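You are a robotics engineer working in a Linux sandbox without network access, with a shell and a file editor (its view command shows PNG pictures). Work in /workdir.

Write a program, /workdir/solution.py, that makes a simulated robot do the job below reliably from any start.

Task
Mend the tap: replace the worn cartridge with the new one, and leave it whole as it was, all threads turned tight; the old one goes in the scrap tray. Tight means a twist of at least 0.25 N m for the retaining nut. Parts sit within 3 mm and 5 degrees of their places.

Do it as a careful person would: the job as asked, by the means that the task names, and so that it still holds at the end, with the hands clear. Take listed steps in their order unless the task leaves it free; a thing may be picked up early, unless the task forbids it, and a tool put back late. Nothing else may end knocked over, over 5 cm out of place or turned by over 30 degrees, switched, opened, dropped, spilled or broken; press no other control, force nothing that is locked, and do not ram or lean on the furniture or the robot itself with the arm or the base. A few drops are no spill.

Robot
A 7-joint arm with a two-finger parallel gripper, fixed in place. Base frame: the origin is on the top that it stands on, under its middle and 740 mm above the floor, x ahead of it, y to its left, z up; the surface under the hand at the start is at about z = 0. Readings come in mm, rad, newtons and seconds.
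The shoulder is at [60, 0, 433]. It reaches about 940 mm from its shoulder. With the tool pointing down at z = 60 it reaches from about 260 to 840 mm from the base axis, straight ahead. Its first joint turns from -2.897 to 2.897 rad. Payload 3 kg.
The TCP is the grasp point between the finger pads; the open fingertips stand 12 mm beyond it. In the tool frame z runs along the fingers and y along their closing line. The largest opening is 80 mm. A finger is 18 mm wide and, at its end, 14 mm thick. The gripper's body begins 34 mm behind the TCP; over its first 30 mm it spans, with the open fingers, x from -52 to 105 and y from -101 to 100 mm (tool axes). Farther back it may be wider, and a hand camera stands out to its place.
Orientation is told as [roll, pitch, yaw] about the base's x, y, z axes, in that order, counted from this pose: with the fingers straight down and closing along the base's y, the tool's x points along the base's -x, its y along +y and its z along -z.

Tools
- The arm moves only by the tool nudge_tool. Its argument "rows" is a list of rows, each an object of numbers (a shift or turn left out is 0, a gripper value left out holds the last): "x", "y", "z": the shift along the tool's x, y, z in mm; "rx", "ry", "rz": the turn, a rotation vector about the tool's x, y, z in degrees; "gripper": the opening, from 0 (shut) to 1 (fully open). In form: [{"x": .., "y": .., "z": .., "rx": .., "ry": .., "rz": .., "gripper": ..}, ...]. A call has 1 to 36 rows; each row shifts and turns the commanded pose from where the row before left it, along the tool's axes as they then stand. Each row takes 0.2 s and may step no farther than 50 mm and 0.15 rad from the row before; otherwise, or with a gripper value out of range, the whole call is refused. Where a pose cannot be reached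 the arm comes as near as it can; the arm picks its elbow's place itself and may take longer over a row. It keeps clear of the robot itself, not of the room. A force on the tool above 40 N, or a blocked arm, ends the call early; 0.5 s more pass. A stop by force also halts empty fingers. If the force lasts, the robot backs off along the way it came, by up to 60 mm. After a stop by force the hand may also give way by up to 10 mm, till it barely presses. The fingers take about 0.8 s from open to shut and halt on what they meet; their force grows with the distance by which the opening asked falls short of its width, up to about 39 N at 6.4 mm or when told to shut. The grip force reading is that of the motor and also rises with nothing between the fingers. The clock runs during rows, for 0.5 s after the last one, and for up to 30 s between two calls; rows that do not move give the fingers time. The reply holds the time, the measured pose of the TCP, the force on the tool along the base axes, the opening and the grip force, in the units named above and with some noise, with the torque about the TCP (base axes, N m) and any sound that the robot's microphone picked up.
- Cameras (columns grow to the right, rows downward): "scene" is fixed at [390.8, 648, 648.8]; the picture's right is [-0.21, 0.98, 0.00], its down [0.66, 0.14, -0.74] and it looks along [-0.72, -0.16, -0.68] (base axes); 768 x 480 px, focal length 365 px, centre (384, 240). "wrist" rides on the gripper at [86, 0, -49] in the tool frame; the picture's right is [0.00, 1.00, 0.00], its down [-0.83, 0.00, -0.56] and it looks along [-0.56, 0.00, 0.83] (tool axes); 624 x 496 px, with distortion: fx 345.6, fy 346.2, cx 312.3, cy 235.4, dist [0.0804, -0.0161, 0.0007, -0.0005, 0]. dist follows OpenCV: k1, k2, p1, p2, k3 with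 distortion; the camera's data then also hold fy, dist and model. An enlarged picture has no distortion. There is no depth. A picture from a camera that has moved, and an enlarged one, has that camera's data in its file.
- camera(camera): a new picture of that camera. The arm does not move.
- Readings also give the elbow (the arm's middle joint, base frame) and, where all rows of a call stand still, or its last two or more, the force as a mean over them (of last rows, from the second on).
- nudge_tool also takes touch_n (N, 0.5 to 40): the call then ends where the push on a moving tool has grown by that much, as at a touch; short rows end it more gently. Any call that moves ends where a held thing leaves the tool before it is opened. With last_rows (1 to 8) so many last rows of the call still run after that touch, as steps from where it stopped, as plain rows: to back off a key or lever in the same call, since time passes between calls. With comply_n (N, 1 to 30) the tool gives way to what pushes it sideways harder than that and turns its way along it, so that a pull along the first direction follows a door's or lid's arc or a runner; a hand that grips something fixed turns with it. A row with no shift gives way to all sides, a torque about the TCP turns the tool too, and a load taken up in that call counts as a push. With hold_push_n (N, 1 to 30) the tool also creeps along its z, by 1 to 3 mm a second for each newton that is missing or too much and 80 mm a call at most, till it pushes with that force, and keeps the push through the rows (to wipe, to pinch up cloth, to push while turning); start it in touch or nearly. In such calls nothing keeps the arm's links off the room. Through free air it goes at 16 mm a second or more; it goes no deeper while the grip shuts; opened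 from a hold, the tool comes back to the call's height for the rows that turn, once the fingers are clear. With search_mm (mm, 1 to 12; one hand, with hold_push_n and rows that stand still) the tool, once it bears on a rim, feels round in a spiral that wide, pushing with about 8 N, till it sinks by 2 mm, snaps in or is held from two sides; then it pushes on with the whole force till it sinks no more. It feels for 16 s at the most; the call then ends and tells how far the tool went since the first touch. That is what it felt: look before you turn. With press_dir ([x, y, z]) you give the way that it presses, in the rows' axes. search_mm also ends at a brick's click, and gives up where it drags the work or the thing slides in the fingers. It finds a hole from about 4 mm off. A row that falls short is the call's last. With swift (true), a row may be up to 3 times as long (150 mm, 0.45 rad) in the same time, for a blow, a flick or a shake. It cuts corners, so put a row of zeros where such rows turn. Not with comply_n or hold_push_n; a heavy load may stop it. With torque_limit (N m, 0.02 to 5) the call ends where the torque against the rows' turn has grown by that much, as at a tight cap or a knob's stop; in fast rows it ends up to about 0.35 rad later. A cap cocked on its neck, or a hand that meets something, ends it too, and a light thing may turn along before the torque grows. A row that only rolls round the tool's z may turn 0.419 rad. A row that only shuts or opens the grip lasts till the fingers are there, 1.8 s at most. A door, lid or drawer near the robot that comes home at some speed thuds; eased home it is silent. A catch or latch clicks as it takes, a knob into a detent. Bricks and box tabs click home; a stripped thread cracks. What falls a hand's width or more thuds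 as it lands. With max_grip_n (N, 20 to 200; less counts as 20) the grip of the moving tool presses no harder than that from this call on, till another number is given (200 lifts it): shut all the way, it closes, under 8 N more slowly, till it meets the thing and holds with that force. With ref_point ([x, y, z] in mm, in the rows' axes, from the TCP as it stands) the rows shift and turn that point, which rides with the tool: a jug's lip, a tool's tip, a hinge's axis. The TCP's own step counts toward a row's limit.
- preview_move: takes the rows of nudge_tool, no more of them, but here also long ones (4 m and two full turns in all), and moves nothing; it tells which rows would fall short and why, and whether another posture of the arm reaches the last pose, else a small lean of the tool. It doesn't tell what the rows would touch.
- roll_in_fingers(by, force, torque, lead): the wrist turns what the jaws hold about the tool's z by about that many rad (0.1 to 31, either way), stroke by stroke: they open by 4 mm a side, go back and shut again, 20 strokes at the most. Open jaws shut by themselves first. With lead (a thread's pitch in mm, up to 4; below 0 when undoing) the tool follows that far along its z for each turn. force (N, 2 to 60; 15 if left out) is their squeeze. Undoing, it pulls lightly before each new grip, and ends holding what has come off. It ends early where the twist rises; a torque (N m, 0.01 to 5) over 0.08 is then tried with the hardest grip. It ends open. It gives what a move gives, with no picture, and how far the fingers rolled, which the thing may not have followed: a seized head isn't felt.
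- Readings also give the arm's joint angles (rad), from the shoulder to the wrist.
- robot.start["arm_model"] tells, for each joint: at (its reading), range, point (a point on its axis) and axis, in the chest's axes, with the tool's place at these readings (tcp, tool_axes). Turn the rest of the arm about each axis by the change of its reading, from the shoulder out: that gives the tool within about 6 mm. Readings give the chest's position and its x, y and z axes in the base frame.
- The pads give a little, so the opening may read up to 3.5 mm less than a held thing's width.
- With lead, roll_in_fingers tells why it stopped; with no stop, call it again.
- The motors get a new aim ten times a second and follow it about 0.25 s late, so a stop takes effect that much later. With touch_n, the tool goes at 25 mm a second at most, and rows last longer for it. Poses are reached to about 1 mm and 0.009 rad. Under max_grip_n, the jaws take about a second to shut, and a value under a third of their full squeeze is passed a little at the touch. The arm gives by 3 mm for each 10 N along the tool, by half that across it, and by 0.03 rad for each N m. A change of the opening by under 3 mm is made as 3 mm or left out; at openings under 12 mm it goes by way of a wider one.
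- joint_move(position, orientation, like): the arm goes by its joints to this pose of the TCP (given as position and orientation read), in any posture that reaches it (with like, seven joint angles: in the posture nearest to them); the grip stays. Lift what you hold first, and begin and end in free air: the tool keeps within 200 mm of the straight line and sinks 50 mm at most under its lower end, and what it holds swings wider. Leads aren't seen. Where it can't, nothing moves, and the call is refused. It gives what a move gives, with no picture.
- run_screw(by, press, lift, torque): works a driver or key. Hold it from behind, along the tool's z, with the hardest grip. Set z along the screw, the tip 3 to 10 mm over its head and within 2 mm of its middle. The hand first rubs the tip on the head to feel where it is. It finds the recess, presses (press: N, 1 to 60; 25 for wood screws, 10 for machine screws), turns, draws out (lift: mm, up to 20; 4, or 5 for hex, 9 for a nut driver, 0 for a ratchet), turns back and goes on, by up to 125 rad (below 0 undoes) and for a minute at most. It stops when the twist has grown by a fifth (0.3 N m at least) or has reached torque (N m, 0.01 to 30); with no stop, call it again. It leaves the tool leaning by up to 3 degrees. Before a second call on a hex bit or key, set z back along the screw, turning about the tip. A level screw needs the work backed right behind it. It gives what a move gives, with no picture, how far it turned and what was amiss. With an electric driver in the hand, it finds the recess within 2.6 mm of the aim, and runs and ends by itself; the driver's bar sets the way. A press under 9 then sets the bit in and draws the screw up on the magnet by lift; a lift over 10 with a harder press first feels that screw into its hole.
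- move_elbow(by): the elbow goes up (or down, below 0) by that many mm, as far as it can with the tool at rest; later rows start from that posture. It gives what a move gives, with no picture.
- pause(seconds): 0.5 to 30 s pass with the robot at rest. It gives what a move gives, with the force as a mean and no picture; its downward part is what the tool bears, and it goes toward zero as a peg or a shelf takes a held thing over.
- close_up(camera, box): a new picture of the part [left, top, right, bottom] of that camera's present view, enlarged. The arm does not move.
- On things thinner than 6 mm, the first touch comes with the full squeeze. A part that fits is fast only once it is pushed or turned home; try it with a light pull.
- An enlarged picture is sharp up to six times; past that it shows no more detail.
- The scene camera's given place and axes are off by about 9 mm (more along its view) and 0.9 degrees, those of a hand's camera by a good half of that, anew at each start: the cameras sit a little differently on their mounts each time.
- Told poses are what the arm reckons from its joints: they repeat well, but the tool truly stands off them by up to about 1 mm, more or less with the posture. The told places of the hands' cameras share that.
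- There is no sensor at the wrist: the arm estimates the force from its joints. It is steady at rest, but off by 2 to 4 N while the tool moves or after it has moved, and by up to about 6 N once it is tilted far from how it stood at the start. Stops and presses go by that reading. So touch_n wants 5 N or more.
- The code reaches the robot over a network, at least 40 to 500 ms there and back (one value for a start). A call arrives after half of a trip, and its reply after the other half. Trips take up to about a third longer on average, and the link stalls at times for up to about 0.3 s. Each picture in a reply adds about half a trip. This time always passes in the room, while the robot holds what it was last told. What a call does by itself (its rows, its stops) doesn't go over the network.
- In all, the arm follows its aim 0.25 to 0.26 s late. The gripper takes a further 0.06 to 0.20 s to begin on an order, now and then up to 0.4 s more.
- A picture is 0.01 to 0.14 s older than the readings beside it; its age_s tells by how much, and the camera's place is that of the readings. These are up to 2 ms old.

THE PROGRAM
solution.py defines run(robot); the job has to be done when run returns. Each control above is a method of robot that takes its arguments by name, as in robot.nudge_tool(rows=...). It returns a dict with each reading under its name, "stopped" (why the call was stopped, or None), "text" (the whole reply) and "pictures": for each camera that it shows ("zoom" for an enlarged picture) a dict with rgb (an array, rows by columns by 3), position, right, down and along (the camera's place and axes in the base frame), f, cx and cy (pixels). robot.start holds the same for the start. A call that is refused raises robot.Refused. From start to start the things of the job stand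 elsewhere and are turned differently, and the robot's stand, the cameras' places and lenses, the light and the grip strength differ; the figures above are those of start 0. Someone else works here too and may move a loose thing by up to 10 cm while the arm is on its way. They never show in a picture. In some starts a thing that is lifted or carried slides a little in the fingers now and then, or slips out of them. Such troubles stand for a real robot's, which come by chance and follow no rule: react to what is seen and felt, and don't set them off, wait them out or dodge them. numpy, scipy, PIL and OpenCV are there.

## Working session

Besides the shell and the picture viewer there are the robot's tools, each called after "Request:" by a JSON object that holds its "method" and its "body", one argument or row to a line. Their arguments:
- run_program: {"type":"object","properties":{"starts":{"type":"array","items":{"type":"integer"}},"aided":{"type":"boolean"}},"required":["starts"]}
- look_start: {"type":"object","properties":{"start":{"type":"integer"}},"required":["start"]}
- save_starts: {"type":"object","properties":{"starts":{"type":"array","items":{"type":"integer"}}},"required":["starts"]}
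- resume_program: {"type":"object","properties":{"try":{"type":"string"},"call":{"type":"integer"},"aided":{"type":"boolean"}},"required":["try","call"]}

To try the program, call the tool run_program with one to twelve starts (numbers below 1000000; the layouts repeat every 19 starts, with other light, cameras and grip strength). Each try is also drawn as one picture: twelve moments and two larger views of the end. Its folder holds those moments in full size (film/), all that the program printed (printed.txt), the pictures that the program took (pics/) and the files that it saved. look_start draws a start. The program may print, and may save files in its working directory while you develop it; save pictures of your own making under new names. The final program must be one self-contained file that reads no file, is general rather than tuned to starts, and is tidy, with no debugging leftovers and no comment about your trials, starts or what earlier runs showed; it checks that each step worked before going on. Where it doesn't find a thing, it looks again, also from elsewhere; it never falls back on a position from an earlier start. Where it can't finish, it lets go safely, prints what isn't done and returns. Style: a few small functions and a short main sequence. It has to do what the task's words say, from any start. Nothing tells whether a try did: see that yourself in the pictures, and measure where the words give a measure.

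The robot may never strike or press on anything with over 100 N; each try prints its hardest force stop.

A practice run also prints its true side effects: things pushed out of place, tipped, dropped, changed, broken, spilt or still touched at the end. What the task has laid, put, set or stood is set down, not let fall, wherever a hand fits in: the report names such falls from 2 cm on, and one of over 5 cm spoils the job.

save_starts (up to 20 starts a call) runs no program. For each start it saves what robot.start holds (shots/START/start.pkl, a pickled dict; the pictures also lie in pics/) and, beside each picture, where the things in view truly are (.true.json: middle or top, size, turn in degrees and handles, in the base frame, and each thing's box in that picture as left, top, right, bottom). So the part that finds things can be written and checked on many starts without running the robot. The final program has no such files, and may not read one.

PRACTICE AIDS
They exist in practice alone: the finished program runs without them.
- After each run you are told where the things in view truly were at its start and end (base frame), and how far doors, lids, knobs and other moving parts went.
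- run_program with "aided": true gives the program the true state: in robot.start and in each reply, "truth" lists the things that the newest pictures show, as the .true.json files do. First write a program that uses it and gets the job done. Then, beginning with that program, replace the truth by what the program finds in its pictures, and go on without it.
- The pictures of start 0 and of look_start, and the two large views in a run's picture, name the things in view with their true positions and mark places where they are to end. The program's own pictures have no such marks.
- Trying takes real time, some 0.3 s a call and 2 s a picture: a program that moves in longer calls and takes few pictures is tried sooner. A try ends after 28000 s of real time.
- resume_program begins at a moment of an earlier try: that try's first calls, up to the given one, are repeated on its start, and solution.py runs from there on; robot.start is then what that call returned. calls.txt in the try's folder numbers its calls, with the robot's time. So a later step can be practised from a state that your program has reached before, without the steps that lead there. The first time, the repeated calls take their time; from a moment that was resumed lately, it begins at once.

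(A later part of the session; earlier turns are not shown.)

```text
view4 t 20.3 q [ 468.4 -199.4  299.9  -76.5   -0.2   -0. ] e [ 0.1  0.5 -0.1 -0. ] F [-0.2, -1.2, -0.6] T [0.33, -0.14, -0.29] gap 79.9 j [-0.4 -0.   0.9]  
view5 t 22.3 q [ 410.  -214.3  205.2  -31.6    0.1   -0.1] e [ 0.  -0.3  0.2 -0.1] F [1.1, 1.4, 1.5] T [0.06, 0.07, 0.06] gap 79.9 j [-0.5 -0.1 -0. ]  
view6 t 23.8 q [ 412.8 -286.   280.   -31.6    0.1   -0.1] e [-0.   0.1  0.  -0.1] F [-0.2, 0.6, 0.2] T [0.1, 0.01, -0.2] gap 79.9 j [-0.5 -0.1 -0.1]  
view7 t 27.1 q [ 410.2 -214.2  229.7   58.7   -0.1    0.1] e [ 0.2 -0.2 -0.3  0.1] F [0.2, -0.2, 0.8] T [0.2, -0.11, -0.01] gap 79.9 j [-0.5 -0.1 -1.6]  
view8 t 29.1 q [ 409.8 -213.9  229.5  103.7   -0.2   -0.1] e [-0.2  0.1 -0.5  0.1] F [0.5, 0.9, 0.4] T [0.01, -0.07, 0.0] gap 79.9 j [-0.4 -0.1 -2.4]  
view9 t 30.6 q [ 468.2 -199.7  299.2  103.6   -0.1   -0. ] e [-0.1  0.2 -0.8  0. ] F [-1.3, 0.3, -0.8] T [0.11, -0.28, 0.11] gap 79.9 j [-0.4 -0.1 -2.3]  
view10 t 32.0 q [ 393.1 -145.7  249.1  103.6   -0.1   -0.2] e [-0.5  0.3 -0.9  0. ] F [1.8, 0.5, 0.4] T [0.12, 0.01, 0.07] gap 79.9 j [-0.4  0.  -2.2]  
view11 t 33.9 q [ 410.1 -214.6  203.9  138.5    0.1    0.2] e [ 0.1 -0.6 -1.1 -0.1] F [-0.4, 0.4, 0.1] T [0.05, -0.14, 0.0] gap 79.9 j [-0.5 -0.1 -3. ]  
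cart t 39.7 q [ 663.3 -260.5  258.8  -23.2    0.     0.1] e [ 0.3  0.5 -1.2  0.2] F [-0.3, 0.0, -0.3] T [0.15, -0.2, -0.09] gap 79.9 j [-0.3 -0.1 -0. ]  
time_s: 43.7
position: [663.5, -260.5, 258.4]
orientation: [0.0, 0.0, 1.688]
ft_force: [0.7, 1.0, 0.2]
torque: [0.23, -0.18, -0.06]
finger_gap: 79.9
gripper_force: 0.1
joint angles: [-0.66, 0.548, 0.281, 1.78, -0.195, 0.84, -1.974]
elbow: [258.0, -124.0, 660.9]
joints allow a turn about the tool's z of: [4.712, -2.094]
chest position: [0.0, 0.1, 433.0]
chest axes: [[1.0, 0.0, 0.0], [0.0, 1.0, 0.0], [0.0, 0.0, 1.0]]

start 6: the program ran to its end; ended at 65 s after 41 calls; force stops 0; side effects: none; picture: runs/018_start6/film.png
truly, at the start (base frame, mm): new cartridge middle [347.0, 372.0, 37.0], turned 140.0 degrees; cover dome middle [335.0, 174.0, 126.0], turned 45.0 degrees; mixer lever middle [356.0, 153.0, 167.0], turned 45.0 degrees; scrap tray top [469.0, 302.0, 4.0], turned -158.0 degrees; tap leaflet middle [167.0, 477.0, 133.0], turned 52.0 degrees; scrap tray middle [469.0, 302.0, 14.0], turned -158.0 degrees
truly, at the end (base frame, mm): new cartridge middle [347.0, 372.0, 37.0], turned 140.0 degrees; cover dome middle [335.0, 174.0, 126.0], turned 45.0 degrees; mixer lever middle [356.0, 153.0, 167.0], turned 45.0 degrees; scrap tray top [469.0, 302.0, 4.0], turned -158.0 degrees; tap leaflet middle [167.0, 477.0, 133.0], turned 52.0 degrees; scrap tray middle [469.0, 302.0, 14.0], turned -158.0 degrees
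 [177.8 308.1 390.3  69.1   0.    0. ] e [-0.3 -0.   0.3  0.1] F [-0.6, 1.6, -1.7] T [-0.04, -0.13, -0.06] gap 79.9 j [ 1.2  0.  -0. ]  
view0 t 18.9 q [335.2 174.  329.8  77.3   0.1  -0. ] e [ 0.2  0.  -0.2 -0. ] F [1.2, -0.1, -1.3] T [0.23, -0.08, 0.03] gap 79.9 j [ 0.6  0.  -0.8]  
view1 t 21.2 q [334.7 173.3 230.1  77.3   0.    0. ] e [-0.3 -0.7  0.1 -0. ] F [0.0, 0.9, -0.1] T [-0.05, -0.4, -0.21] gap 79.9 j [ 0.6  0.  -0.8]  
view2 t 23.4 q [349.7 242.7 250.2  77.3   0.    0. ] e [-0.7  0.4  0.2 -0. ] F [-1.4, -0.7, -2.2] T [0.4, -0.32, -0.12] gap 79.9 j [ 0.6  0.1 -0.7]  
view3 t 27.5 q [334.7 173.5 230.  -12.8  -0.1   0.1] e [-0.3 -0.5  0.  -0.2] F [0.2, 0.5, -1.8] T [0.24, 0.04, -0.15] gap 79.9 j [0.4 0.2 0.7]  
view4 t 29.9 q [348.  232.6 300.2 -12.7  -0.2   0.2] e [-0.2  0.1  0.2  0. ] F [-0.2, -0.6, -2.9] T [0.32, -0.17, -0.2] gap 79.9 j [0.4 0.3 0.8]  
view5 t 32.8 q [334.6 174.1 204.9  32.5   0.    0. ] e [-0.4  0.1 -0.1  0.2] F [-1.2, -0.1, -1.6] T [0.25, -0.28, -0.11] gap 79.9 j [ 0.5  0.1 -0. ]  
view6 t 35.2 q [400.5 144.4 279.8  32.4   0.    0. ] e [-0.4 -0.3 -0.2  0. ] F [-0.7, 0.6, -4.3] T [0.06, -0.13, -0.13] gap 79.9 j [ 0.4  0.  -0.2]  
view7 t 39.5 q [335.  173.8 229.5 122.2  -0.1   0.1] e [ 0.  -0.2 -0.5 -0.1] F [1.2, 0.8, -2.4] T [-0.02, 0.06, -0.18] gap 79.9 j [ 0.7 -0.1 -1.5]  
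view8 t 42.5 q [334.9 173.6 229.1 167.6  -0.2  -0.1] e [-0.1 -0.4 -0.9  0.3] F [1.7, 0.0, -1.4] T [0.02, -0.14, -0.19] gap 79.9 j [ 0.8 -0.3 -2.3]  
view9 t 44.9 q [347.5 232.7 299.3 167.5  -0.3  -0.1] e [-0.7  0.2 -0.7  0.2] F [-0.2, -0.3, -2.3] T [0.24, -0.19, -0.13] gap 79.9 j [ 0.8 -0.2 -2.2]  
view10 t 48.6 q [266.3 189.3 249.1 167.4  -0.2  -0.1] e [-0.4 -0.1 -0.9  0.1] F [-1.1, 0.9, -1.7] T [0.1, -0.23, -0.17] gap 79.9 j [ 1.5 -1.1 -1.5]  
view11 t 51.5 q [335.2 173.9 204.2 202.4  -0.2   0. ] e [ 0.2 -0.1 -0.8  0.1] F [-0.2, 0.5, -0.9] T [0.16, -0.18, -0.21] gap 79.9 j [ 1.8 -1.5 -2.3]  
cart t 58.5 q [346.6 372.2 258.2  52.4   0.1   0.2] e [-0.4  0.2 -1.8  0.1] F [-0.3, -0.3, -1.2] T [0.08, -0.28, -0.2] gap 79.9 j [ 1.7 -0.8 -0.1]  
time_s: 64.0
position: [346.9, 372.3, 258.5]
orientation: [0.004, 0.0, 3.009]
ft_force: [0.5, -0.3, -2.7]
torque: [0.14, -0.29, -0.17]
finger_gap: 79.9
gripper_force: 0.1
joint angles: [1.539, 0.084, -0.616, 2.496, 0.084, 0.581, -2.154]
elbow: [111.1, 91.8, 742.0]
joints allow a turn about the tool's z of: [4.887, -1.396]
chest position: [0.1, -0.1, 433.0]
chest axes: [[1.0, 0.0, 0.0], [0.0, 1.0, 0.0], [0.0, 0.0, 1.0]]

start 7: the program ran to its end; ended at 45 s after 41 calls; force stops 0; side effects: none; picture: runs/018_start7/film.png
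truly, at the start (base frame, mm): new cartridge middle [288.0, 201.0, 37.0], turned -16.0 degrees; cover dome middle [370.0, 139.0, 126.0], turned 45.0 degrees; mixer lever middle [392.0, 117.0, 167.0], turned 45.0 degrees; scrap tray top [450.0, 287.0, 4.0], turned -35.0 degrees
truly, at the end (base frame, mm): new cartridge middle [288.0, 201.0, 37.0], turned -16.0 degrees; cover dome middle [370.0, 139.0, 126.0], turned 45.0 degrees; mixer lever middle [392.0, 117.0, 167.0], turned 45.0 degrees; scrap tray middle [450.0, 287.0, 14.0], turned -35.0 degrees; tap leaflet middle [339.0, 488.0, 133.0], turned 46.0 degrees
survey t 2.8 q [390.   14.1 389.4   2.3   0.   -0.2] e [ 0.3 -0.  -0.6 -0.2] F [1.6, -1.1, -1.9] T [0.17, 0.27, 0.01] gap 80.1 j [0. 0. 0.]  
view0 t 11.7 q [370.3 139.1 329.8  69.1  -0.1   0. ] e [ 0.3  0.1 -0.2 -0.1] F [0.2, -0.6, -0.6] T [-0.03, 0.21, -0.11] gap 80.1 j [ 0.4 -0.  -0.8]  
view1 t 13.3 q [370.1 139.3 230.1  69.1  -0.1   0. ] e [ 0.1  0.3  0.1 -0.1] F [0.2, -1.6, 0.0] T [0.18, 0.09, 0.08] gap 80.1 j [ 0.4 -0.  -0.8]  
view2 t 14.7 q [394.3 204.7 250.2  69.1  -0.1   0. ] e [-0.6  0.3  0.2 -0.1] F [0.6, -2.7, -1.6] T [0.28, 0.08, -0.03] gap 80.1 j [ 0.5  0.1 -0.7]  
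view3 t 18.1 q [370.1 139.2 229.6 -20.9   0.1   0.1] e [ 0.1  0.2 -0.4 -0.1] F [1.2, 0.0, 0.4] T [0.02, 0.35, -0.07] gap 80.1 j [0.3 0.2 0.7]  
view4 t 19.6 q [391.  195.2 299.7 -20.8   0.1   0.1] e [-0.4  0.1 -0.3  0.1] F [0.7, -1.9, -1.4] T [0.14, 0.27, -0.14] gap 80.1 j [0.3 0.2 0.8]  
view5 t 21.8 q [369.6 138.9 204.6  24.2   0.1   0.2] e [-0.4 -0.1 -0.4  0. ] F [1.1, 0.5, 0.6] T [-0.12, 0.22, 0.05] gap 80.1 j [ 0.4  0.1 -0. ]  
view6 t 23.4 q [430.9 100.7 279.7  24.2   0.1   0.2] e [-0.1  0.1 -0.3  0. ] F [-0.2, 0.0, -0.9] T [0.05, 0.13, 0.0] gap 80.1 j [ 0.3 -0.  -0.2]  
view7 t 26.8 q [369.9 139.3 229.6 114.3  -0.2   0.1] e [-0.1  0.3 -0.4  0.2] F [1.2, -0.4, -0.2] T [0.12, 0.13, -0.03] gap 80.1 j [ 0.5 -0.1 -1.5]  
view8 t 29.0 q [369.9 139.3 229.4 159.3  -0.   -0.1] e [-0.1  0.3 -0.6  0.1] F [0.2, -1.5, 0.3] T [0.3, 0.27, 0.01] gap 80.1 j [ 0.6 -0.3 -2.3]  
view9 t 30.6 q [390.8 195.2 299.7 159.2  -0.1   0. ] e [-0.6  0.1 -0.3  0.1] F [0.3, -2.1, -1.9] T [0.27, 0.14, -0.01] gap 80.1 j [ 0.7 -0.2 -2.2]  
view10 t 32.7 q [304.2 164.  248.9 159.2  -0.1  -0.1] e [-0.4  0.1 -1.1  0.1] F [1.0, -0.5, 0.2] T [0.25, 0.18, 0.09] gap 80.1 j [ 1.  -0.6 -1.9]  
view11 t 34.7 q [370.  139.3 204.3 194.3   0.1  -0.1] e [ 0.   0.3 -0.7  0.1] F [0.1, -1.4, 0.3] T [0.15, 0.28, 0.05] gap 80.1 j [ 1.3 -1.  -2.8]  
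cart t 40.3 q [288.  201.  258.1  41.2  -0.2   0.2] e [ 0.   0.  -1.9 -0.2] F [1.5, -1.7, -0.4] T [0.25, 0.31, -0.03] gap 80.1 j [ 0.9 -0.2  0.1]  
time_s: 44.4
position: [287.9, 201.1, 258.5]
orientation: [0.002, 0.0, 2.817]
ft_force: [1.0, -1.8, -0.3]
torque: [0.19, 0.28, -0.09]
finger_gap: 80.1
gripper_force: 0.0
joint angles: [1.227, -0.469, -0.648, 2.997, -0.511, 0.593, -1.749]
elbow: [78.1, -95.9, 745.0]
joints allow a turn about the tool's z of: [4.712, -2.269]
chest position: [0.0, -0.1, 433.0]
chest axes: [[1.0, 0.0, 0.0], [0.0, 1.0, 0.0], [0.0, 0.0, 1.0]]

start 9: the program ran to its end; ended at 47 s after 39 calls; force stops 0; side effects: none; picture: runs/018_start9/film.png
truly, at the start (base frame, mm): new cartridge middle [689.0, 513.0, 37.0], turned 20.0 degrees; cover dome middle [371.0, 209.0, 126.0], turned 45.0 degrees; mixer lever middle [392.0, 188.0, 167.0], turned 45.0 degrees; scrap tray top [440.0, 451.0, 4.0], turned -107.0 degrees; tap leaflet middle [131.0, 475.0, 133.0], turned 45.0 degrees; scrap tray middle [440.0, 451.0, 14.0], turned -107.0 degrees
truly, at the end (base frame, mm): new cartridge middle [689.0, 513.0, 37.0], turned 20.0 degrees; cover dome middle [371.0, 209.0, 126.0], turned 45.0 degrees; mixer lever middle [392.0, 188.0, 167.0], turned 45.0 degrees; scrap tray top [440.0, 451.0, 4.0], turned -107.0 degrees; scrap tray middle [440.0, 451.0, 14.0], turned -107.0 degrees
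 [177.4 308.5 390.5  69.3  -0.1   0.1] e [ 0.2 -0.   0.5  0.1] F [-0.7, -0.8, 0.2] T [0.18, 0.03, -0.06] gap 80.0 j [ 1.2  0.  -0. ]  
view0 t 15.4 q [371.4 209.5 329.4  79.1  -0.1   0.2] e [ 0.4  0.5 -0.6  0.2] F [-1.9, 1.3, 0.8] T [-0.09, -0.16, 0.0] gap 80.0 j [ 0.6  0.  -0.8]  
view1 t 17.2 q [371.1 208.7 230.5  79.1  -0.1   0.2] e [ 0.1 -0.3  0.5  0.2] F [-1.0, -2.0, 1.5] T [0.15, -0.03, -0.02] gap 80.0 j [ 0.6  0.  -0.8]  
view2 t 18.8 q [384.4 277.8 249.6  79.1  -0.1   0.2] e [-0.1  0.1 -0.4  0.2] F [-1.2, -1.9, 1.6] T [0.13, -0.24, -0.18] gap 80.0 j [ 0.6  0.1 -0.7]  
view3 t 22.3 q [370.4 208.7 230.3 -11.1   0.    0.1] e [-0.6 -0.3  0.3 -0. ] F [-0.8, 1.1, 0.5] T [-0.07, 0.04, -0.04] gap 80.0 j [0.5 0.1 0.8]  
view4 t 24.1 q [382.2 268.1 299.5 -11.    0.    0.1] e [-0.3  0.2 -0.5  0.1] F [-0.6, -1.7, -0.2] T [0.03, -0.21, -0.13] gap 80.0 j [0.5 0.2 0.9]  
view5 t 26.5 q [370.8 209.3 204.8  34.    0.    0.3] e [-0.2  0.3 -0.2  0.1] F [-1.6, -1.8, 0.1] T [0.24, -0.06, 0.05] gap 80.0 j [ 0.5  0.1 -0. ]  
view6 t 28.2 q [437.4 181.2 280.3  33.9   0.    0.2] e [-0.3 -0.3  0.3  0. ] F [-1.4, -1.6, 0.6] T [0.07, -0.11, -0.18] gap 80.0 j [ 0.5 -0.  -0.1]  
view7 t 31.8 q [370.1 208.8 229.7 124.   -0.   -0.2] e [-0.9 -0.2 -0.3  0.1] F [-0.6, -2.8, 0.8] T [0.34, -0.07, -0.01] gap 80.0 j [ 0.6 -0.  -1.6]  
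view8 t 34.2 q [370.5 208.5 229.6 168.8   0.1  -0. ] e [-0.5 -0.5 -0.4 -0.1] F [-1.2, -1.5, 1.4] T [0.15, 0.01, -0.12] gap 80.0 j [ 0.7 -0.1 -2.3]  
view9 t 35.9 q [382.3 267.8 299.1 168.7   0.1  -0. ] e [-0.2 -0.1 -0.9 -0.2] F [-0.2, -0.8, 0.2] T [0.03, -0.07, -0.18] gap 80.0 j [ 0.7 -0.  -2.2]  
view10 t 37.7 q [302.  222.2 249.5 168.7   0.1  -0.1] e [-0.3 -0.3 -0.5 -0.2] F [-2.2, -1.2, 0.8] T [0.28, -0.02, 0.02] gap 80.0 j [ 0.8 -0.1 -2.2]  
view11 t 39.9 q [371.5 208.7 203.8 203.9  -0.3  -0.1] e [ 0.5 -0.3 -1.2 -0. ] F [-2.2, -0.9, 0.2] T [0.0, -0.18, -0.04] gap 80.0 j [ 0.8 -0.2 -3. ]  
cart t 46.5 q [601.9 442.5 258.8  39.3   0.1   0.1] e [-0.6  0.1 -1.2  0.1] F [-3.8, -0.9, -0.5] T [0.07, -0.49, -0.02] gap 80.0 j [ 0.7 -0.1 -0. ]  
time_s: 46.5
position: [601.9, 442.5, 258.8]
orientation: [0.003, 0.0, 0.686]
ft_force: [-3.8, -0.9, -0.5]
torque: [0.07, -0.49, -0.02]
finger_gap: 80.0
gripper_force: 0.1
joint angles: [0.749, 0.653, -0.079, 1.576, 0.063, 0.916, -0.037]
elbow: [252.9, 169.9, 634.1]
joints allow a turn about the tool's z of: [2.443, -4.014]
chest position: [0.0, -0.0, 433.1]
chest axes: [[1.0, 0.0, 0.0], [0.0, 1.0, 0.0], [0.0, 0.0, 1.0]]

start 10: the program ran to its end; ended at 50 s after 41 calls; force stops 0; side effects: none; picture: runs/018_start10/film.png
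truly, at the start (base frame, mm): new cartridge middle [293.0, -473.0, 37.0], turned 16.0 degrees; cover dome middle [209.0, -300.0, 126.0], turned -45.0 degrees; mixer lever middle [188.0, -321.0, 167.0], turned -45.0 degrees; scrap tray top [475.0, -407.0, 4.0], turned -129.0 degrees
truly, at the end (base frame, mm): new cartridge middle [293.0, -473.0, 37.0], turned 16.0 degrees; cover dome middle [209.0, -300.0, 126.0], turned -45.0 degrees; mixer lever middle [188.0, -321.0, 167.0], turned -45.0 degrees; scrap tray top [475.0, -407.0, 4.0], turned -129.0 degrees; scrap tray middle [475.0, -407.0, 14.0], turned -129.0 degrees; tap leaflet middle [474.0, -109.0, 133.0], turned -50.0 degrees
 0. ] F [0.7, -1.4, -1.2] T [0.08, 0.23, -0.03] gap 80.0 j [-1.5 -0.   0. ]  
view0 t 14.0 q [ 209.4 -300.4  330.1  -18.5   -0.1    0.2] e [ 0.4 -0.4  0.1  0.1] F [1.2, -0.5, 0.8] T [0.01, 0.25, 0.03] gap 80.0 j [-1.1  0.  -0.8]  
view1 t 15.7 q [ 208.9 -300.2  229.8  -18.5   -0.1    0.2] e [-0.1 -0.2 -0.2  0.1] F [-0.6, -1.1, 1.1] T [0.1, 0.1, 0.01] gap 80.0 j [-1.1 -0.  -0.8]  
view2 t 17.1 q [ 275.8 -322.4  249.9  -18.5   -0.     0.3] e [ 0.5 -0.1 -0.1  0.1] F [0.7, 0.4, 1.0] T [0.02, 0.09, -0.01] gap 80.0 j [-1.   0.  -0.7]  
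view3 t 20.6 q [ 208.3 -300.1  229.4 -108.7   -0.2   -0.1] e [-0.7 -0.1 -0.6 -0.1] F [-1.2, 0.1, 0.4] T [-0.12, 0.01, 0.0] gap 80.0 j [-1.3  0.2  0.7]  
view4 t 22.3 q [ 265.7 -318.9  299.5 -108.6   -0.2   -0.1] e [-0.2  0.2 -0.5  0. ] F [0.1, -0.8, 0.1] T [0.04, 0.03, 0.2] gap 80.0 j [-1.2  0.2  0.8]  
view5 t 24.6 q [ 209.1 -300.   205.   -63.7    0.2   -0.1] e [ 0.1  0.   0.  -0.1] F [-0.2, -0.4, -0.1] T [0.09, -0.05, -0.01] gap 80.0 j [-1.2  0.1 -0. ]  
view6 t 26.3 q [ 172.6 -362.   280.   -63.8    0.2   -0.1] e [-0.5  0.5  0.  -0.2] F [-0.8, -0.2, 1.0] T [-0.03, 0.1, 0.03] gap 80.0 j [-1.2 -0.  -0.1]  
view7 t 29.8 q [ 208.8 -299.9  228.9   26.5    0.2   -0.2] e [-0.2  0.1 -1.1  0.1] F [-0.6, -1.2, 1.1] T [0.03, 0.07, 0.16] gap 80.0 j [-1.  -0.2 -1.5]  
view8 t 32.2 q [ 209.1 -299.8  229.2   71.6    0.3    0. ] e [ 0.1  0.2 -0.8  0.2] F [-0.4, -0.8, 0.6] T [0.36, 0.06, 0.01] gap 80.0 j [-0.8 -0.3 -2.3]  
view9 t 33.8 q [ 265.4 -318.7  299.8   71.4    0.     0. ] e [-0.5  0.4 -0.2  0. ] F [0.1, -1.5, -0.9] T [0.03, 0.01, -0.09] gap 80.0 j [-0.8 -0.2 -2.2]  
view10 t 37.1 q [ 231.5 -233.3  249.3   71.4    0.     0. ] e [ 0.2  0.4 -0.7  0. ] F [0.1, -1.4, 1.1] T [0.07, 0.14, -0.05] gap 80.0 j [-0.1 -1.2 -1.5]  
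view11 t 39.1 q [ 209.  -300.4  204.1  106.5   -0.1   -0.1] e [ 0.  -0.4 -0.9  0.1] F [-0.4, 0.0, 2.0] T [0.03, 0.15, 0.06] gap 80.0 j [ 0.2 -1.6 -2.2]  
cart t 45.4 q [ 293.2 -473.4  258.7  -63.7   -0.     0.3] e [ 0.2 -0.4 -1.3  0.1] F [1.0, 0.1, 1.5] T [-0.04, 0.24, 0.06] gap 80.0 j [-0.1 -1.  -0.3]  
time_s: 49.7
position: [293.3, -472.5, 258.8]
orientation: [0.0, 0.002, 0.983]
ft_force: [0.1, 0.4, 0.3]
torque: [-0.18, 0.07, 0.09]
finger_gap: 80.0
gripper_force: 0.0
joint angles: [-0.475, 0.253, -0.628, 2.299, 0.243, 0.649, -2.265]
elbow: [166.1, -109.1, 722.1]
joints allow a turn about the tool's z of: [4.887, -1.396]
chest position: [-0.2, 0.2, 433.1]
chest axes: [[1.0, 0.0, 0.0], [0.0, 1.0, 0.0], [0.0, 0.0, 1.0]]

start 13: the program ran to its end; ended at 56 s after 39 calls; force stops 0; side effects: none; picture: runs/018_start13/film.png
truly, at the start (base frame, mm): new cartridge middle [592.0, 601.0, 37.0], turned -127.0 degrees; cover dome middle [335.0, 245.0, 126.0], turned 45.0 degrees; mixer lever middle [356.0, 224.0, 167.0], turned 45.0 degrees; scrap tray top [526.0, 399.0, 4.0], turned -99.0 degrees
truly, at the end (base frame, mm): new cartridge middle [592.0, 601.0, 37.0], turned -127.0 degrees; cover dome middle [335.0, 245.0, 126.0], turned 45.0 degrees; mixer lever middle [356.0, 224.0, 167.0], turned 45.0 degrees; scrap tray top [526.0, 399.0, 4.0], turned -99.0 degrees; scrap tray middle [526.0, 399.0, 14.0], turned -99.0 degrees; tap leaflet middle [206.0, 518.0, 133.0], turned 45.0 degrees
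survey t 3.6 q [389.6  21.1 389.5   3.6  -0.    0.1] e [ 0.3 -0.3 -0.5 -0.1] F [1.7, 0.4, -0.4] T [0.17, 0.3, 0.03] gap 79.9 j [ 0.  0. -0.]  
view0 t 15.7 q [335.1 245.4 329.8  86.6  -0.2  -0.1] e [ 0.1  0.4 -0.2 -0.1] F [1.6, 0.5, -0.4] T [-0.02, 0.29, 0.07] gap 79.9 j [ 0.7  0.  -0.8]  
view1 t 18.0 q [335.  245.1 230.   86.6  -0.2  -0.1] e [ 0.   0.1  0.  -0.1] F [0.4, -0.7, -0.1] T [0.17, 0.08, -0.01] gap 79.9 j [ 0.7  0.  -0.8]  
view2 t 20.2 q [339.2 314.8 249.4  86.7  -0.3  -0.1] e [ 0.2 -0.1 -0.6 -0. ] F [1.0, 0.0, -1.3] T [0.08, -0.04, -0.01] gap 79.9 j [ 0.7  0.1 -0.7]  
view3 t 24.5 q [335.  245.2 229.5  -3.3  -0.   -0.2] e [ 0.   0.2 -0.5 -0. ] F [0.1, 0.1, 0.5] T [-0.08, 0.15, 0.04] gap 79.9 j [0.6 0.1 0.8]  
view4 t 26.8 q [338.2 304.8 299.9  -3.2  -0.   -0.2] e [-0.3 -0.1 -0.1  0.1] F [0.9, -0.9, -0.6] T [0.09, 0.15, -0.11] gap 79.9 j [0.6 0.2 0.8]  
view5 t 29.6 q [334.6 245.3 205.3  41.7  -0.    0. ] e [-0.4  0.3  0.3  0. ] F [0.7, 0.5, -0.8] T [0.13, 0.23, 0.11] gap 79.9 j [ 0.6  0.1 -0. ]  
view6 t 31.9 q [404.4 226.5 280.2  41.6  -0.1   0.1] e [-0.4 -0.3  0.2 -0.1] F [-0.6, -0.3, -0.1] T [0.01, 0.06, -0.01] gap 79.9 j [ 0.6  0.  -0.2]  
view7 t 36.1 q [334.5 245.3 229.3 131.6  -0.1  -0.3] e [-0.5  0.3 -0.7 -0.1] F [2.2, 0.6, 0.1] T [0.09, 0.05, -0.07] gap 79.9 j [ 0.7 -0.  -1.6]  
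view8 t 39.0 q [334.1 245.1 229.2 176.6  -0.2   0. ] e [-0.9  0.1 -0.8 -0.1] F [1.9, -1.1, -0.3] T [0.17, 0.45, -0.01] gap 79.9 j [ 0.8 -0.1 -2.3]  
view9 t 41.4 q [337.7 304.8 299.3 176.5  -0.2   0. ] e [-0.8 -0.1 -0.7 -0.2] F [0.2, -0.9, -0.9] T [0.1, 0.23, -0.15] gap 79.9 j [ 0.9 -0.1 -2.2]  
view10 t 43.7 q [265.1 249.1 249.1 176.5  -0.1  -0.1] e [-0.   0.1 -0.9 -0.2] F [0.9, -0.1, -0.1] T [0.01, 0.22, 0.01] gap 79.9 j [ 0.9 -0.1 -2.2]  
view11 t 46.6 q [334.9 244.9 203.7 211.6  -0.1   0.1] e [-0.1 -0.1 -1.3 -0.1] F [-0.7, 0.2, -0.3] T [0.05, 0.09, 0.19] gap 79.9 j [ 1.  -0.3 -3. ]  
cart t 54.4 q [523.1 524.4 258.   48.5  -0.1  -0.1] e [-0.9  0.3 -2.  -0. ] F [-0.4, 0.5, 0.1] T [-0.24, -0.12, -0.03] gap 79.9 j [ 0.9 -0.1 -0. ]  
time_s: 54.4
position: [523.1, 524.4, 258.0]
orientation: [-0.002, 0.0, 0.846]
ft_force: [-0.4, 0.5, 0.1]
torque: [-0.24, -0.12, -0.03]
finger_gap: 79.9
gripper_force: 0.0
joint angles: [0.892, 0.653, -0.054, 1.576, 0.038, 0.915, -0.021]
elbow: [225.0, 197.0, 633.8]
joints allow a turn about the tool's z of: [2.443, -4.014]
chest position: [0.0, 0.0, 432.9]
chest axes: [[1.0, 0.0001, 0.0], [-0.0001, 1.0, 0.0], [0.0, 0.0, 1.0]]

start 15: the program ran to its end; ended at 62 s after 41 calls; force stops 0; side effects: none; picture: runs/018_start15/film.png
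truly, at the start (base frame, mm): new cartridge middle [48.0, 361.0, 37.0], turned -103.0 degrees; cover dome middle [301.0, 604.0, 126.0], turned -135.0 degrees; mixer lever middle [280.0, 625.0, 167.0], turned -135.0 degrees; scrap tray top [197.0, 444.0, 4.0], turned 145.0 degrees; tap leaflet middle [479.0, 269.0, 133.0], turned -139.0 degrees; scrap tray middle [197.0, 444.0, 14.0], turned 145.0 degrees
truly, at the end (base frame, mm): new cartridge middle [48.0, 361.0, 37.0], turned -103.0 degrees; cover dome middle [301.0, 604.0, 126.0], turned -135.0 degrees; mixer lever middle [280.0, 625.0, 167.0], turned -135.0 degrees; scrap tray top [197.0, 444.0, 4.0], turned 145.0 degrees; scrap tray middle [197.0, 444.0, 14.0], turned 145.0 degrees
survey t 4.2 q [287.3 239.2 390.3  46.4   0.2   0.1] e [-0.  -0.   0.3 -0.1] F [0.6, 1.1, 1.7] T [-0.13, 0.13, -0.1] gap 80.0 j [ 0.8  0.  -0. ]  
view0 t 18.6 q [300.7 604.2 330.2 113.3   0.2   0.1] e [-0.3  0.2  0.2  0.1] F [0.9, -0.2, 0.6] T [-0.03, 0.11, -0.09] gap 80.0 j [ 1.2 -0.  -0.8]  
view1 t 20.8 q [301.  603.8 230.2 113.3   0.2   0.1] e [ 0.  -0.2  0.2  0.1] F [1.5, 0.7, -0.6] T [-0.06, 0.1, -0.03] gap 80.0 j [ 1.2 -0.  -0.8]  
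view2 t 22.9 q [273.7 668.7 250.3 113.2   0.    0. ] e [ 0.3  0.4  0.3 -0. ] F [2.2, 1.0, 0.8] T [0.0, 0.18, -0.01] gap 80.0 j [ 1.3  0.  -0.7]  
view3 t 26.9 q [301.1 604.1 230.2  23.3   0.2  -0.1] e [0.1 0.1 0.2 0.1] F [-0.1, 0.0, 0.5] T [0.06, 0.03, 0.02] gap 80.0 j [ 1.5 -0.3  0.6]  
view4 t 29.1 q [277.3 659.4 298.8  23.4   0.2  -0.1] e [-0.   0.3 -1.2  0.1] F [0.7, -0.8, -0.8] T [0.08, -0.04, -0.05] gap 80.0 j [ 1.5 -0.3  0.7]  
view5 t 32.0 q [300.9 604.2 204.8  68.2  -0.1   0. ] e [-0.1  0.2 -0.2 -0.1] F [-0.3, 0.9, 1.1] T [-0.02, 0.04, 0.1] gap 80.0 j [ 1.3 -0.2 -0.1]  
view6 t 34.3 q [371.6 618.6 279.8  68.1  -0.1   0. ] e [ 0.  -0.3 -0.2 -0.2] F [0.7, -0.2, 0.4] T [-0.05, 0.07, -0.12] gap 80.0 j [ 1.2 -0.2 -0.2]  
view7 t 38.5 q [301.5 603.8 229.6 158.4   0.1   0.2] e [ 0.5 -0.2 -0.4  0.1] F [1.7, -0.9, 1.5] T [0.11, 0.25, -0.03] gap 80.0 j [ 1.1  0.1 -1.5]  
view8 t 41.3 q [301.4 604.2 229.8 203.3   0.1   0.2] e [ 0.4  0.2 -0.2  0. ] F [1.1, 0.5, 1.0] T [-0.01, 0.11, 0.04] gap 80.0 j [ 0.9  0.3 -2.2]  
view9 t 43.6 q [276.8 658.6 299.1 203.2   0.    0.2] e [-0.5 -0.5 -0.9 -0.1] F [0.9, 0.4, -0.9] T [0.13, 0.14, -0.12] gap 80.0 j [ 1.   0.3 -2.2]  
view10 t 45.8 q [236.8 575.9 249.4 203.2   0.2   0.2] e [ 0.1 -0.5 -0.6 -0.1] F [2.9, 1.2, 0.3] T [-0.08, 0.36, 0.02] gap 80.0 j [ 1.   0.3 -2.2]  
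view11 t 48.6 q [301.  604.2 204.1 238.3   0.   -0.2] e [ 0.   0.2 -0.9  0.1] F [0.0, 0.6, 1.5] T [-0.12, 0.08, -0.09] gap 80.0 j [ 0.9  0.3 -2.8]  
cart t 55.9 q [ 48.5 360.6 258.1  91.9  -0.1  -0. ] e [ 0.5 -0.4 -1.9 -0. ] F [1.6, 1.3, 0.8] T [-0.1, 0.2, 0.08] gap 80.0 j [ 1.5  0.1 -0. ]  
time_s: 61.1
position: [48.4, 360.4, 258.3]
orientation: [0.004, 0.002, -2.58]
ft_force: [1.4, -1.0, 0.1]
torque: [0.16, 0.24, -0.05]
finger_gap: 80.0
gripper_force: 0.1
joint angles: [1.747, -0.22, -0.159, 2.843, -0.079, 0.518, -2.044]
elbow: [70.9, 13.0, 758.9]
joints allow a turn about the tool's z of: [4.363, -1.745]
chest position: [0.1, -0.0, 433.0]
chest axes: [[1.0, 0.0, 0.0], [0.0, 1.0, 0.0], [0.0, 0.0, 1.0]]

start 17: the program ran to its end; ended at 47 s after 41 calls; force stops 0; side effects: none; picture: runs/018_start17/film.png
truly, at the start (base frame, mm): new cartridge middle [270.0, 493.0, 37.0], turned -136.0 degrees; cover dome middle [214.0, 360.0, 126.0], turned 90.0 degrees; mixer lever middle [244.0, 360.0, 167.0], turned 90.0 degrees; scrap tray top [116.0, 509.0, 4.0], turned 76.0 degrees
truly, at the end (base frame, mm): new cartridge middle [270.0, 493.0, 37.0], turned -136.0 degrees; cover dome middle [214.0, 360.0, 126.0], turned 90.0 degrees; mixer lever middle [244.0, 360.0, 167.0], turned 90.0 degrees; scrap tray top [116.0, 509.0, 4.0], turned 76.0 degrees; scrap tray middle [116.0, 509.0, 14.0], turned 76.0 degrees; tap leaflet middle [-128.0, 434.0, 133.0], turned 90.0 degrees
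survey t 3.2 q [355.7 146.5 389.5  26.3   0.2   0.2] e [-0.1  0.2 -0.5 -0. ] F [-0.5, -1.7, 0.4] T [0.28, 0.04, -0.05] gap 80.0 j [ 0.4  0.  -0. ]  
view0 t 12.7 q [214.3 359.9 330.1 111.7  -0.1  -0.2] e [ 0.3 -0.1  0.1 -0.1] F [-0.7, -2.1, 0.9] T [0.22, 0.07, -0.12] gap 80.0 j [ 1.1  0.  -0.8]  
view1 t 14.4 q [213.9 360.  230.2 111.7  -0.1  -0.2] e [-0.1  0.   0.2 -0.1] F [0.6, -1.4, 1.8] T [0.08, 0.1, 0.0] gap 80.0 j [ 1.1  0.1 -0.8]  
view2 t 15.9 q [187.6 425.  250.1 111.7  -0.1  -0.2] e [-0.4  0.   0.1 -0.1] F [0.0, -0.9, 1.8] T [0.19, 0.06, -0.11] gap 80.0 j [ 1.2  0.1 -0.7]  
view3 t 19.4 q [214.  360.  229.6  21.9   0.   -0.1] e [ 0.   0.  -0.4  0. ] F [-0.9, 1.4, 1.0] T [-0.06, 0.09, -0.07] gap 80.0 j [1.1 0.1 0.8]  
view4 t 21.0 q [191.5 415.6 299.6  21.9   0.   -0.1] e [-0.2 -0.1 -0.4  0. ] F [0.1, -1.6, 1.1] T [0.22, -0.06, -0.14] gap 80.0 j [1.1 0.2 0.9]  
view5 t 23.3 q [214.  359.9 204.7  67.    0.    0.1] e [ 0.  -0.1 -0.3  0.1] F [0.5, -0.4, 2.1] T [-0.09, 0.09, -0.03] gap 80.0 j [1.1 0.1 0. ]  
view6 t 25.0 q [284.8 372.8 280.4  67.   -0.1   0.2] e [-0.1 -0.4  0.4  0.1] F [-1.5, -0.2, 1.3] T [0.03, -0.21, -0.22] gap 80.0 j [ 1.   0.1 -0.1]  
view7 t 28.5 q [213.6 360.  229.3 157.   -0.2  -0.1] e [-0.4  0.  -0.7  0.2] F [-0.3, -0.9, 2.2] T [0.17, -0.11, 0.0] gap 80.0 j [ 1.1  0.1 -1.6]  
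view8 t 30.8 q [214.1 360.  229.3 201.8   0.   -0.1] e [ 0.1  0.  -0.7 -0. ] F [-0.3, -0.4, 0.8] T [0.09, 0.03, -0.2] gap 80.0 j [ 1.1  0.1 -2.4]  
view9 t 32.5 q [191.3 416.1 299.3 201.7   0.1  -0.2] e [-0.4  0.4 -0.7 -0.1] F [-1.0, -1.5, 1.8] T [0.16, -0.02, -0.07] gap 80.0 j [ 1.1  0.1 -2.3]  
view10 t 34.1 q [148.9 334.  249.6 201.7   0.2  -0.1] e [-0.1  0.  -0.4 -0.1] F [0.4, -0.7, 1.0] T [0.21, 0.17, 0.03] gap 80.0 j [ 1.2  0.2 -2.3]  
view11 t 36.2 q [214.5 360.  204.4 236.9  -0.2   0.1] e [ 0.5  0.  -0.6  0. ] F [0.5, -1.0, 1.4] T [0.04, -0.02, 0.03] gap 80.0 j [ 1.1  0.  -3. ]  
cart t 42.4 q [270.  493.2 258.6  67.    0.    0.3] e [ 0.   0.2 -1.4  0.1] F [0.8, -0.2, 1.4] T [0.01, 0.0, -0.06] gap 80.0 j [1.1 0.1 0. ]  
time_s: 46.8
position: [269.9, 493.3, 258.4]
orientation: [0.0, -0.002, -3.017]
ft_force: [-0.4, 0.2, 0.8]
torque: [0.12, 0.02, -0.01]
finger_gap: 80.0
gripper_force: 0.0
joint angles: [0.796, 0.243, 0.37, 2.269, -0.141, 0.653, -1.997]
elbow: [144.0, 128.1, 720.9]
joints allow a turn about the tool's z of: [4.189, -2.269]
chest position: [0.0, -0.1, 433.1]
chest axes: [[1.0, 0.0, 0.0], [0.0, 1.0, 0.0], [0.0, 0.0, 1.0]]

start 18: the program ran to its end; ended at 45 s after 41 calls; force stops 0; side effects: none; picture: runs/018_start18/film.png
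truly, at the start (base frame, mm): new cartridge middle [237.0, 260.0, 37.0], turned -41.0 degrees; cover dome middle [372.0, 533.0, 126.0], turned -135.0 degrees; mixer lever middle [351.0, 554.0, 167.0], turned -135.0 degrees; scrap tray top [373.0, 360.0, 4.0], turned -79.0 degrees; scrap tray middle [373.0, 360.0, 14.0], turned -79.0 degrees
truly, at the end (base frame, mm): new cartridge middle [237.0, 260.0, 37.0], turned -41.0 degrees; cover dome middle [372.0, 533.0, 126.0], turned -135.0 degrees; mixer lever middle [351.0, 554.0, 167.0], turned -135.0 degrees; scrap tray top [373.0, 360.0, 4.0], turned -79.0 degrees; scrap tray middle [373.0, 360.0, 14.0], turned -79.0 degrees; tap leaflet middle [489.0, 131.0, 133.0], turned -139.0 degrees
survey t 4.2 q [176.5 308.8 389.7  69.2  -0.3  -0. ] e [-0.1  0.1 -0.3 -0.1] F [0.5, 0.7, 1.5] T [-0.12, -0.03, 0.08] gap 80.0 j [ 1.2  0.  -0. ]  
view0 t 14.0 q [372.  532.9 329.8 104.7   0.   -0.2] e [ 0.  -0.1 -0.2  0. ] F [-1.8, 2.5, 0.3] T [-0.32, -0.18, 0.12] gap 80.0 j [ 1.  -0.  -0.8]  
view1 t 15.5 q [372.3 532.8 230.  104.7   0.   -0.2] e [ 0.3 -0.2  0.   0. ] F [1.7, 0.5, 0.3] T [-0.02, 0.19, 0.09] gap 80.0 j [ 1.   0.  -0.8]  
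view2 t 16.8 q [354.  600.1 249.8 104.7  -0.1  -0.2] e [-0.3 -0.6 -0.2  0. ] F [-0.9, 0.7, 0.4] T [0.04, -0.09, 0.04] gap 80.0 j [ 1.1  0.  -0.7]  
view3 t 20.0 q [372.5 533.4 229.8  14.6  -0.1  -0. ] e [ 0.5  0.4 -0.2 -0. ] F [0.4, 2.6, 0.7] T [-0.26, 0.15, 0.14] gap 80.0 j [ 1.3 -0.3  0.7]  
view4 t 21.5 q [356.6 590.8 299.7  14.7  -0.2  -0.1] e [-0.2 -0.2 -0.3  0. ] F [0.4, 2.2, 1.3] T [-0.18, -0.04, 0.05] gap 80.0 j [ 1.3 -0.2  0.8]  
view5 t 23.6 q [372.  533.4 204.8  59.7   0.1  -0.1] e [ 0.   0.4 -0.2  0. ] F [1.0, 3.5, 1.0] T [-0.42, 0.1, 0.14] gap 80.0 j [ 1.2 -0.1 -0.1]  
view6 t 25.1 q [444.3 536.7 279.8  59.6   0.   -0. ] e [ 0.3 -0.5 -0.2 -0.1] F [-0.6, 2.7, 1.3] T [-0.46, -0.04, 0.13] gap 80.0 j [ 1.1 -0.1 -0.1]  
view7 t 28.3 q [371.6 532.6 229.2 149.5  -0.1  -0.1] e [-0.4 -0.4 -0.8 -0.2] F [-0.2, 2.2, 0.6] T [-0.24, 0.16, 0.19] gap 80.0 j [ 0.9  0.2 -1.5]  
view8 t 30.4 q [371.9 533.  229.1 194.8  -0.2  -0. ] e [-0.1  0.  -0.9  0.2] F [1.7, 2.6, -0.4] T [-0.22, 0.22, 0.07] gap 80.0 j [ 0.8  0.3 -2.2]  
view9 t 31.9 q [356.2 591.1 299.3 194.7  -0.2  -0.1] e [-0.6  0.1 -0.7  0. ] F [0.3, 1.7, 0.4] T [-0.13, -0.06, -0.03] gap 80.0 j [ 0.8  0.3 -2.2]  
view10 t 33.3 q [304.  515.  249.5 194.7  -0.1  -0.1] e [-0.3 -0.3 -0.5  0. ] F [0.7, 1.4, 1.6] T [-0.27, 0.06, 0.23] gap 80.0 j [ 0.8  0.3 -2.1]  
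view11 t 35.2 q [372.4 533.3 204.6 229.6  -0.2  -0. ] e [ 0.4  0.3 -0.4 -0.1] F [1.4, 1.6, -0.6] T [-0.25, 0.09, 0.18] gap 80.0 j [ 0.7  0.4 -2.8]  
cart t 41.2 q [236.7 259.5 258.2  55.7   0.   -0.2] e [-0.3 -0.5 -1.8 -0.1] F [0.2, 3.7, 1.7] T [-0.43, 0.1, 0.05] gap 80.0 j [ 1. -0.  0.]  
time_s: 45.2
position: [236.9, 260.1, 258.6]
orientation: [0.004, -0.002, 3.065]
ft_force: [-0.2, 3.2, -1.2]
torque: [-0.17, 0.08, 0.08]
finger_gap: 80.0
gripper_force: 0.1
joint angles: [1.356, -0.396, -0.478, 2.974, -0.347, 0.553, -1.855]
elbow: [85.9, -61.1, 752.9]
joints allow a turn about the tool's z of: [4.712, -2.269]
chest position: [-0.1, 0.0, 432.7]
chest axes: [[1.0, 0.0, 0.0], [0.0, 1.0, 0.0], [0.0, 0.0, 1.0]]
```

```bash
cd /workdir
python3 -c "
import cv2,numpy as np
rows=[]
for s in [1,6,7,10,15,18]:
    rows.append(np.hstack([cv2.resize(cv2.imread(f'runs/018_start{s}/s{i}.png'),(312,248),interpolation=cv2.INTER_AREA) for i in range(3)]))
cv2.imwrite('tmp/a.png',np.vstack([np.hstack(rows[i:i+2]) for i in (0,2,4)]))
"
```

```text
(no output)
```

View /workdir/tmp/a.png

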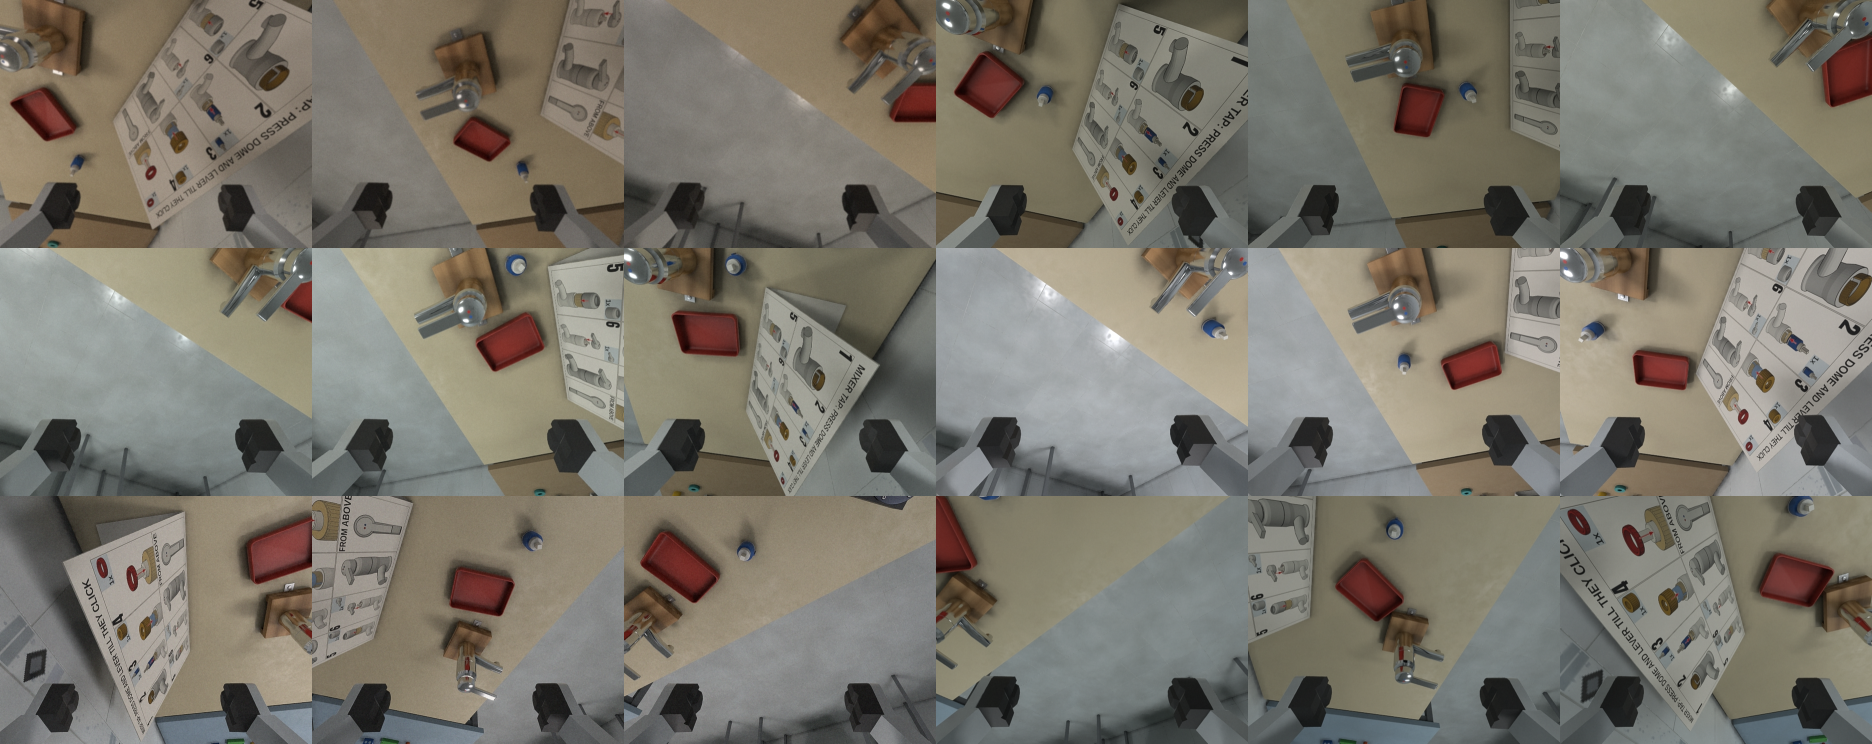

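```bash
cd /workdir; cat > dev.py <<'E'
import pickle,glob,cv2,numpy as np
from scipy.optimize import least_squares
from scipy.spatial.transform import Rotation as Rot
np.set_printoptions(precision=2,suppress=True,linewidth=170)
STARTS=[1,2,3,5,6,7,9,10,13,15,17,18]
def load(run,name): return pickle.load(open(glob.glob(f'/workdir/runs/{run}')[0]+f'/{name}.pkl','rb'))
def truth(s):
    import json
    return {x['name']:x for x in json.load(open(f'/workdir/shots/{s}/pics/000_scene.true.json'))['things']}
def grid(ims,cols,size=None,out='/workdir/tmp/a.png'):
    size=size or ims[0].shape[1::-1]
    z=[cv2.resize(i,size,interpolation=cv2.INTER_AREA) for i in ims]
    while len(z)%cols: z.append(z[0]*0)
    cv2.imwrite(out,np.vstack([np.hstack(z[i:i+cols]) for i in range(0,len(z),cols)]))
E
cat > t1.py <<'E'
from dev import *
ims=[]
for s in STARTS:
    for i in range(12):
        P=load(f'018_start{s}',f'c{i}'); im=P['rgb'][...,::-1]; h,w=im.shape[:2]
        ims.append(im[max(0,h//2-170):h//2+170,w//2-200:w//2+200])
grid(ims,12,(140,119))
E
python3 t1.py
```

```text
(no output)
```

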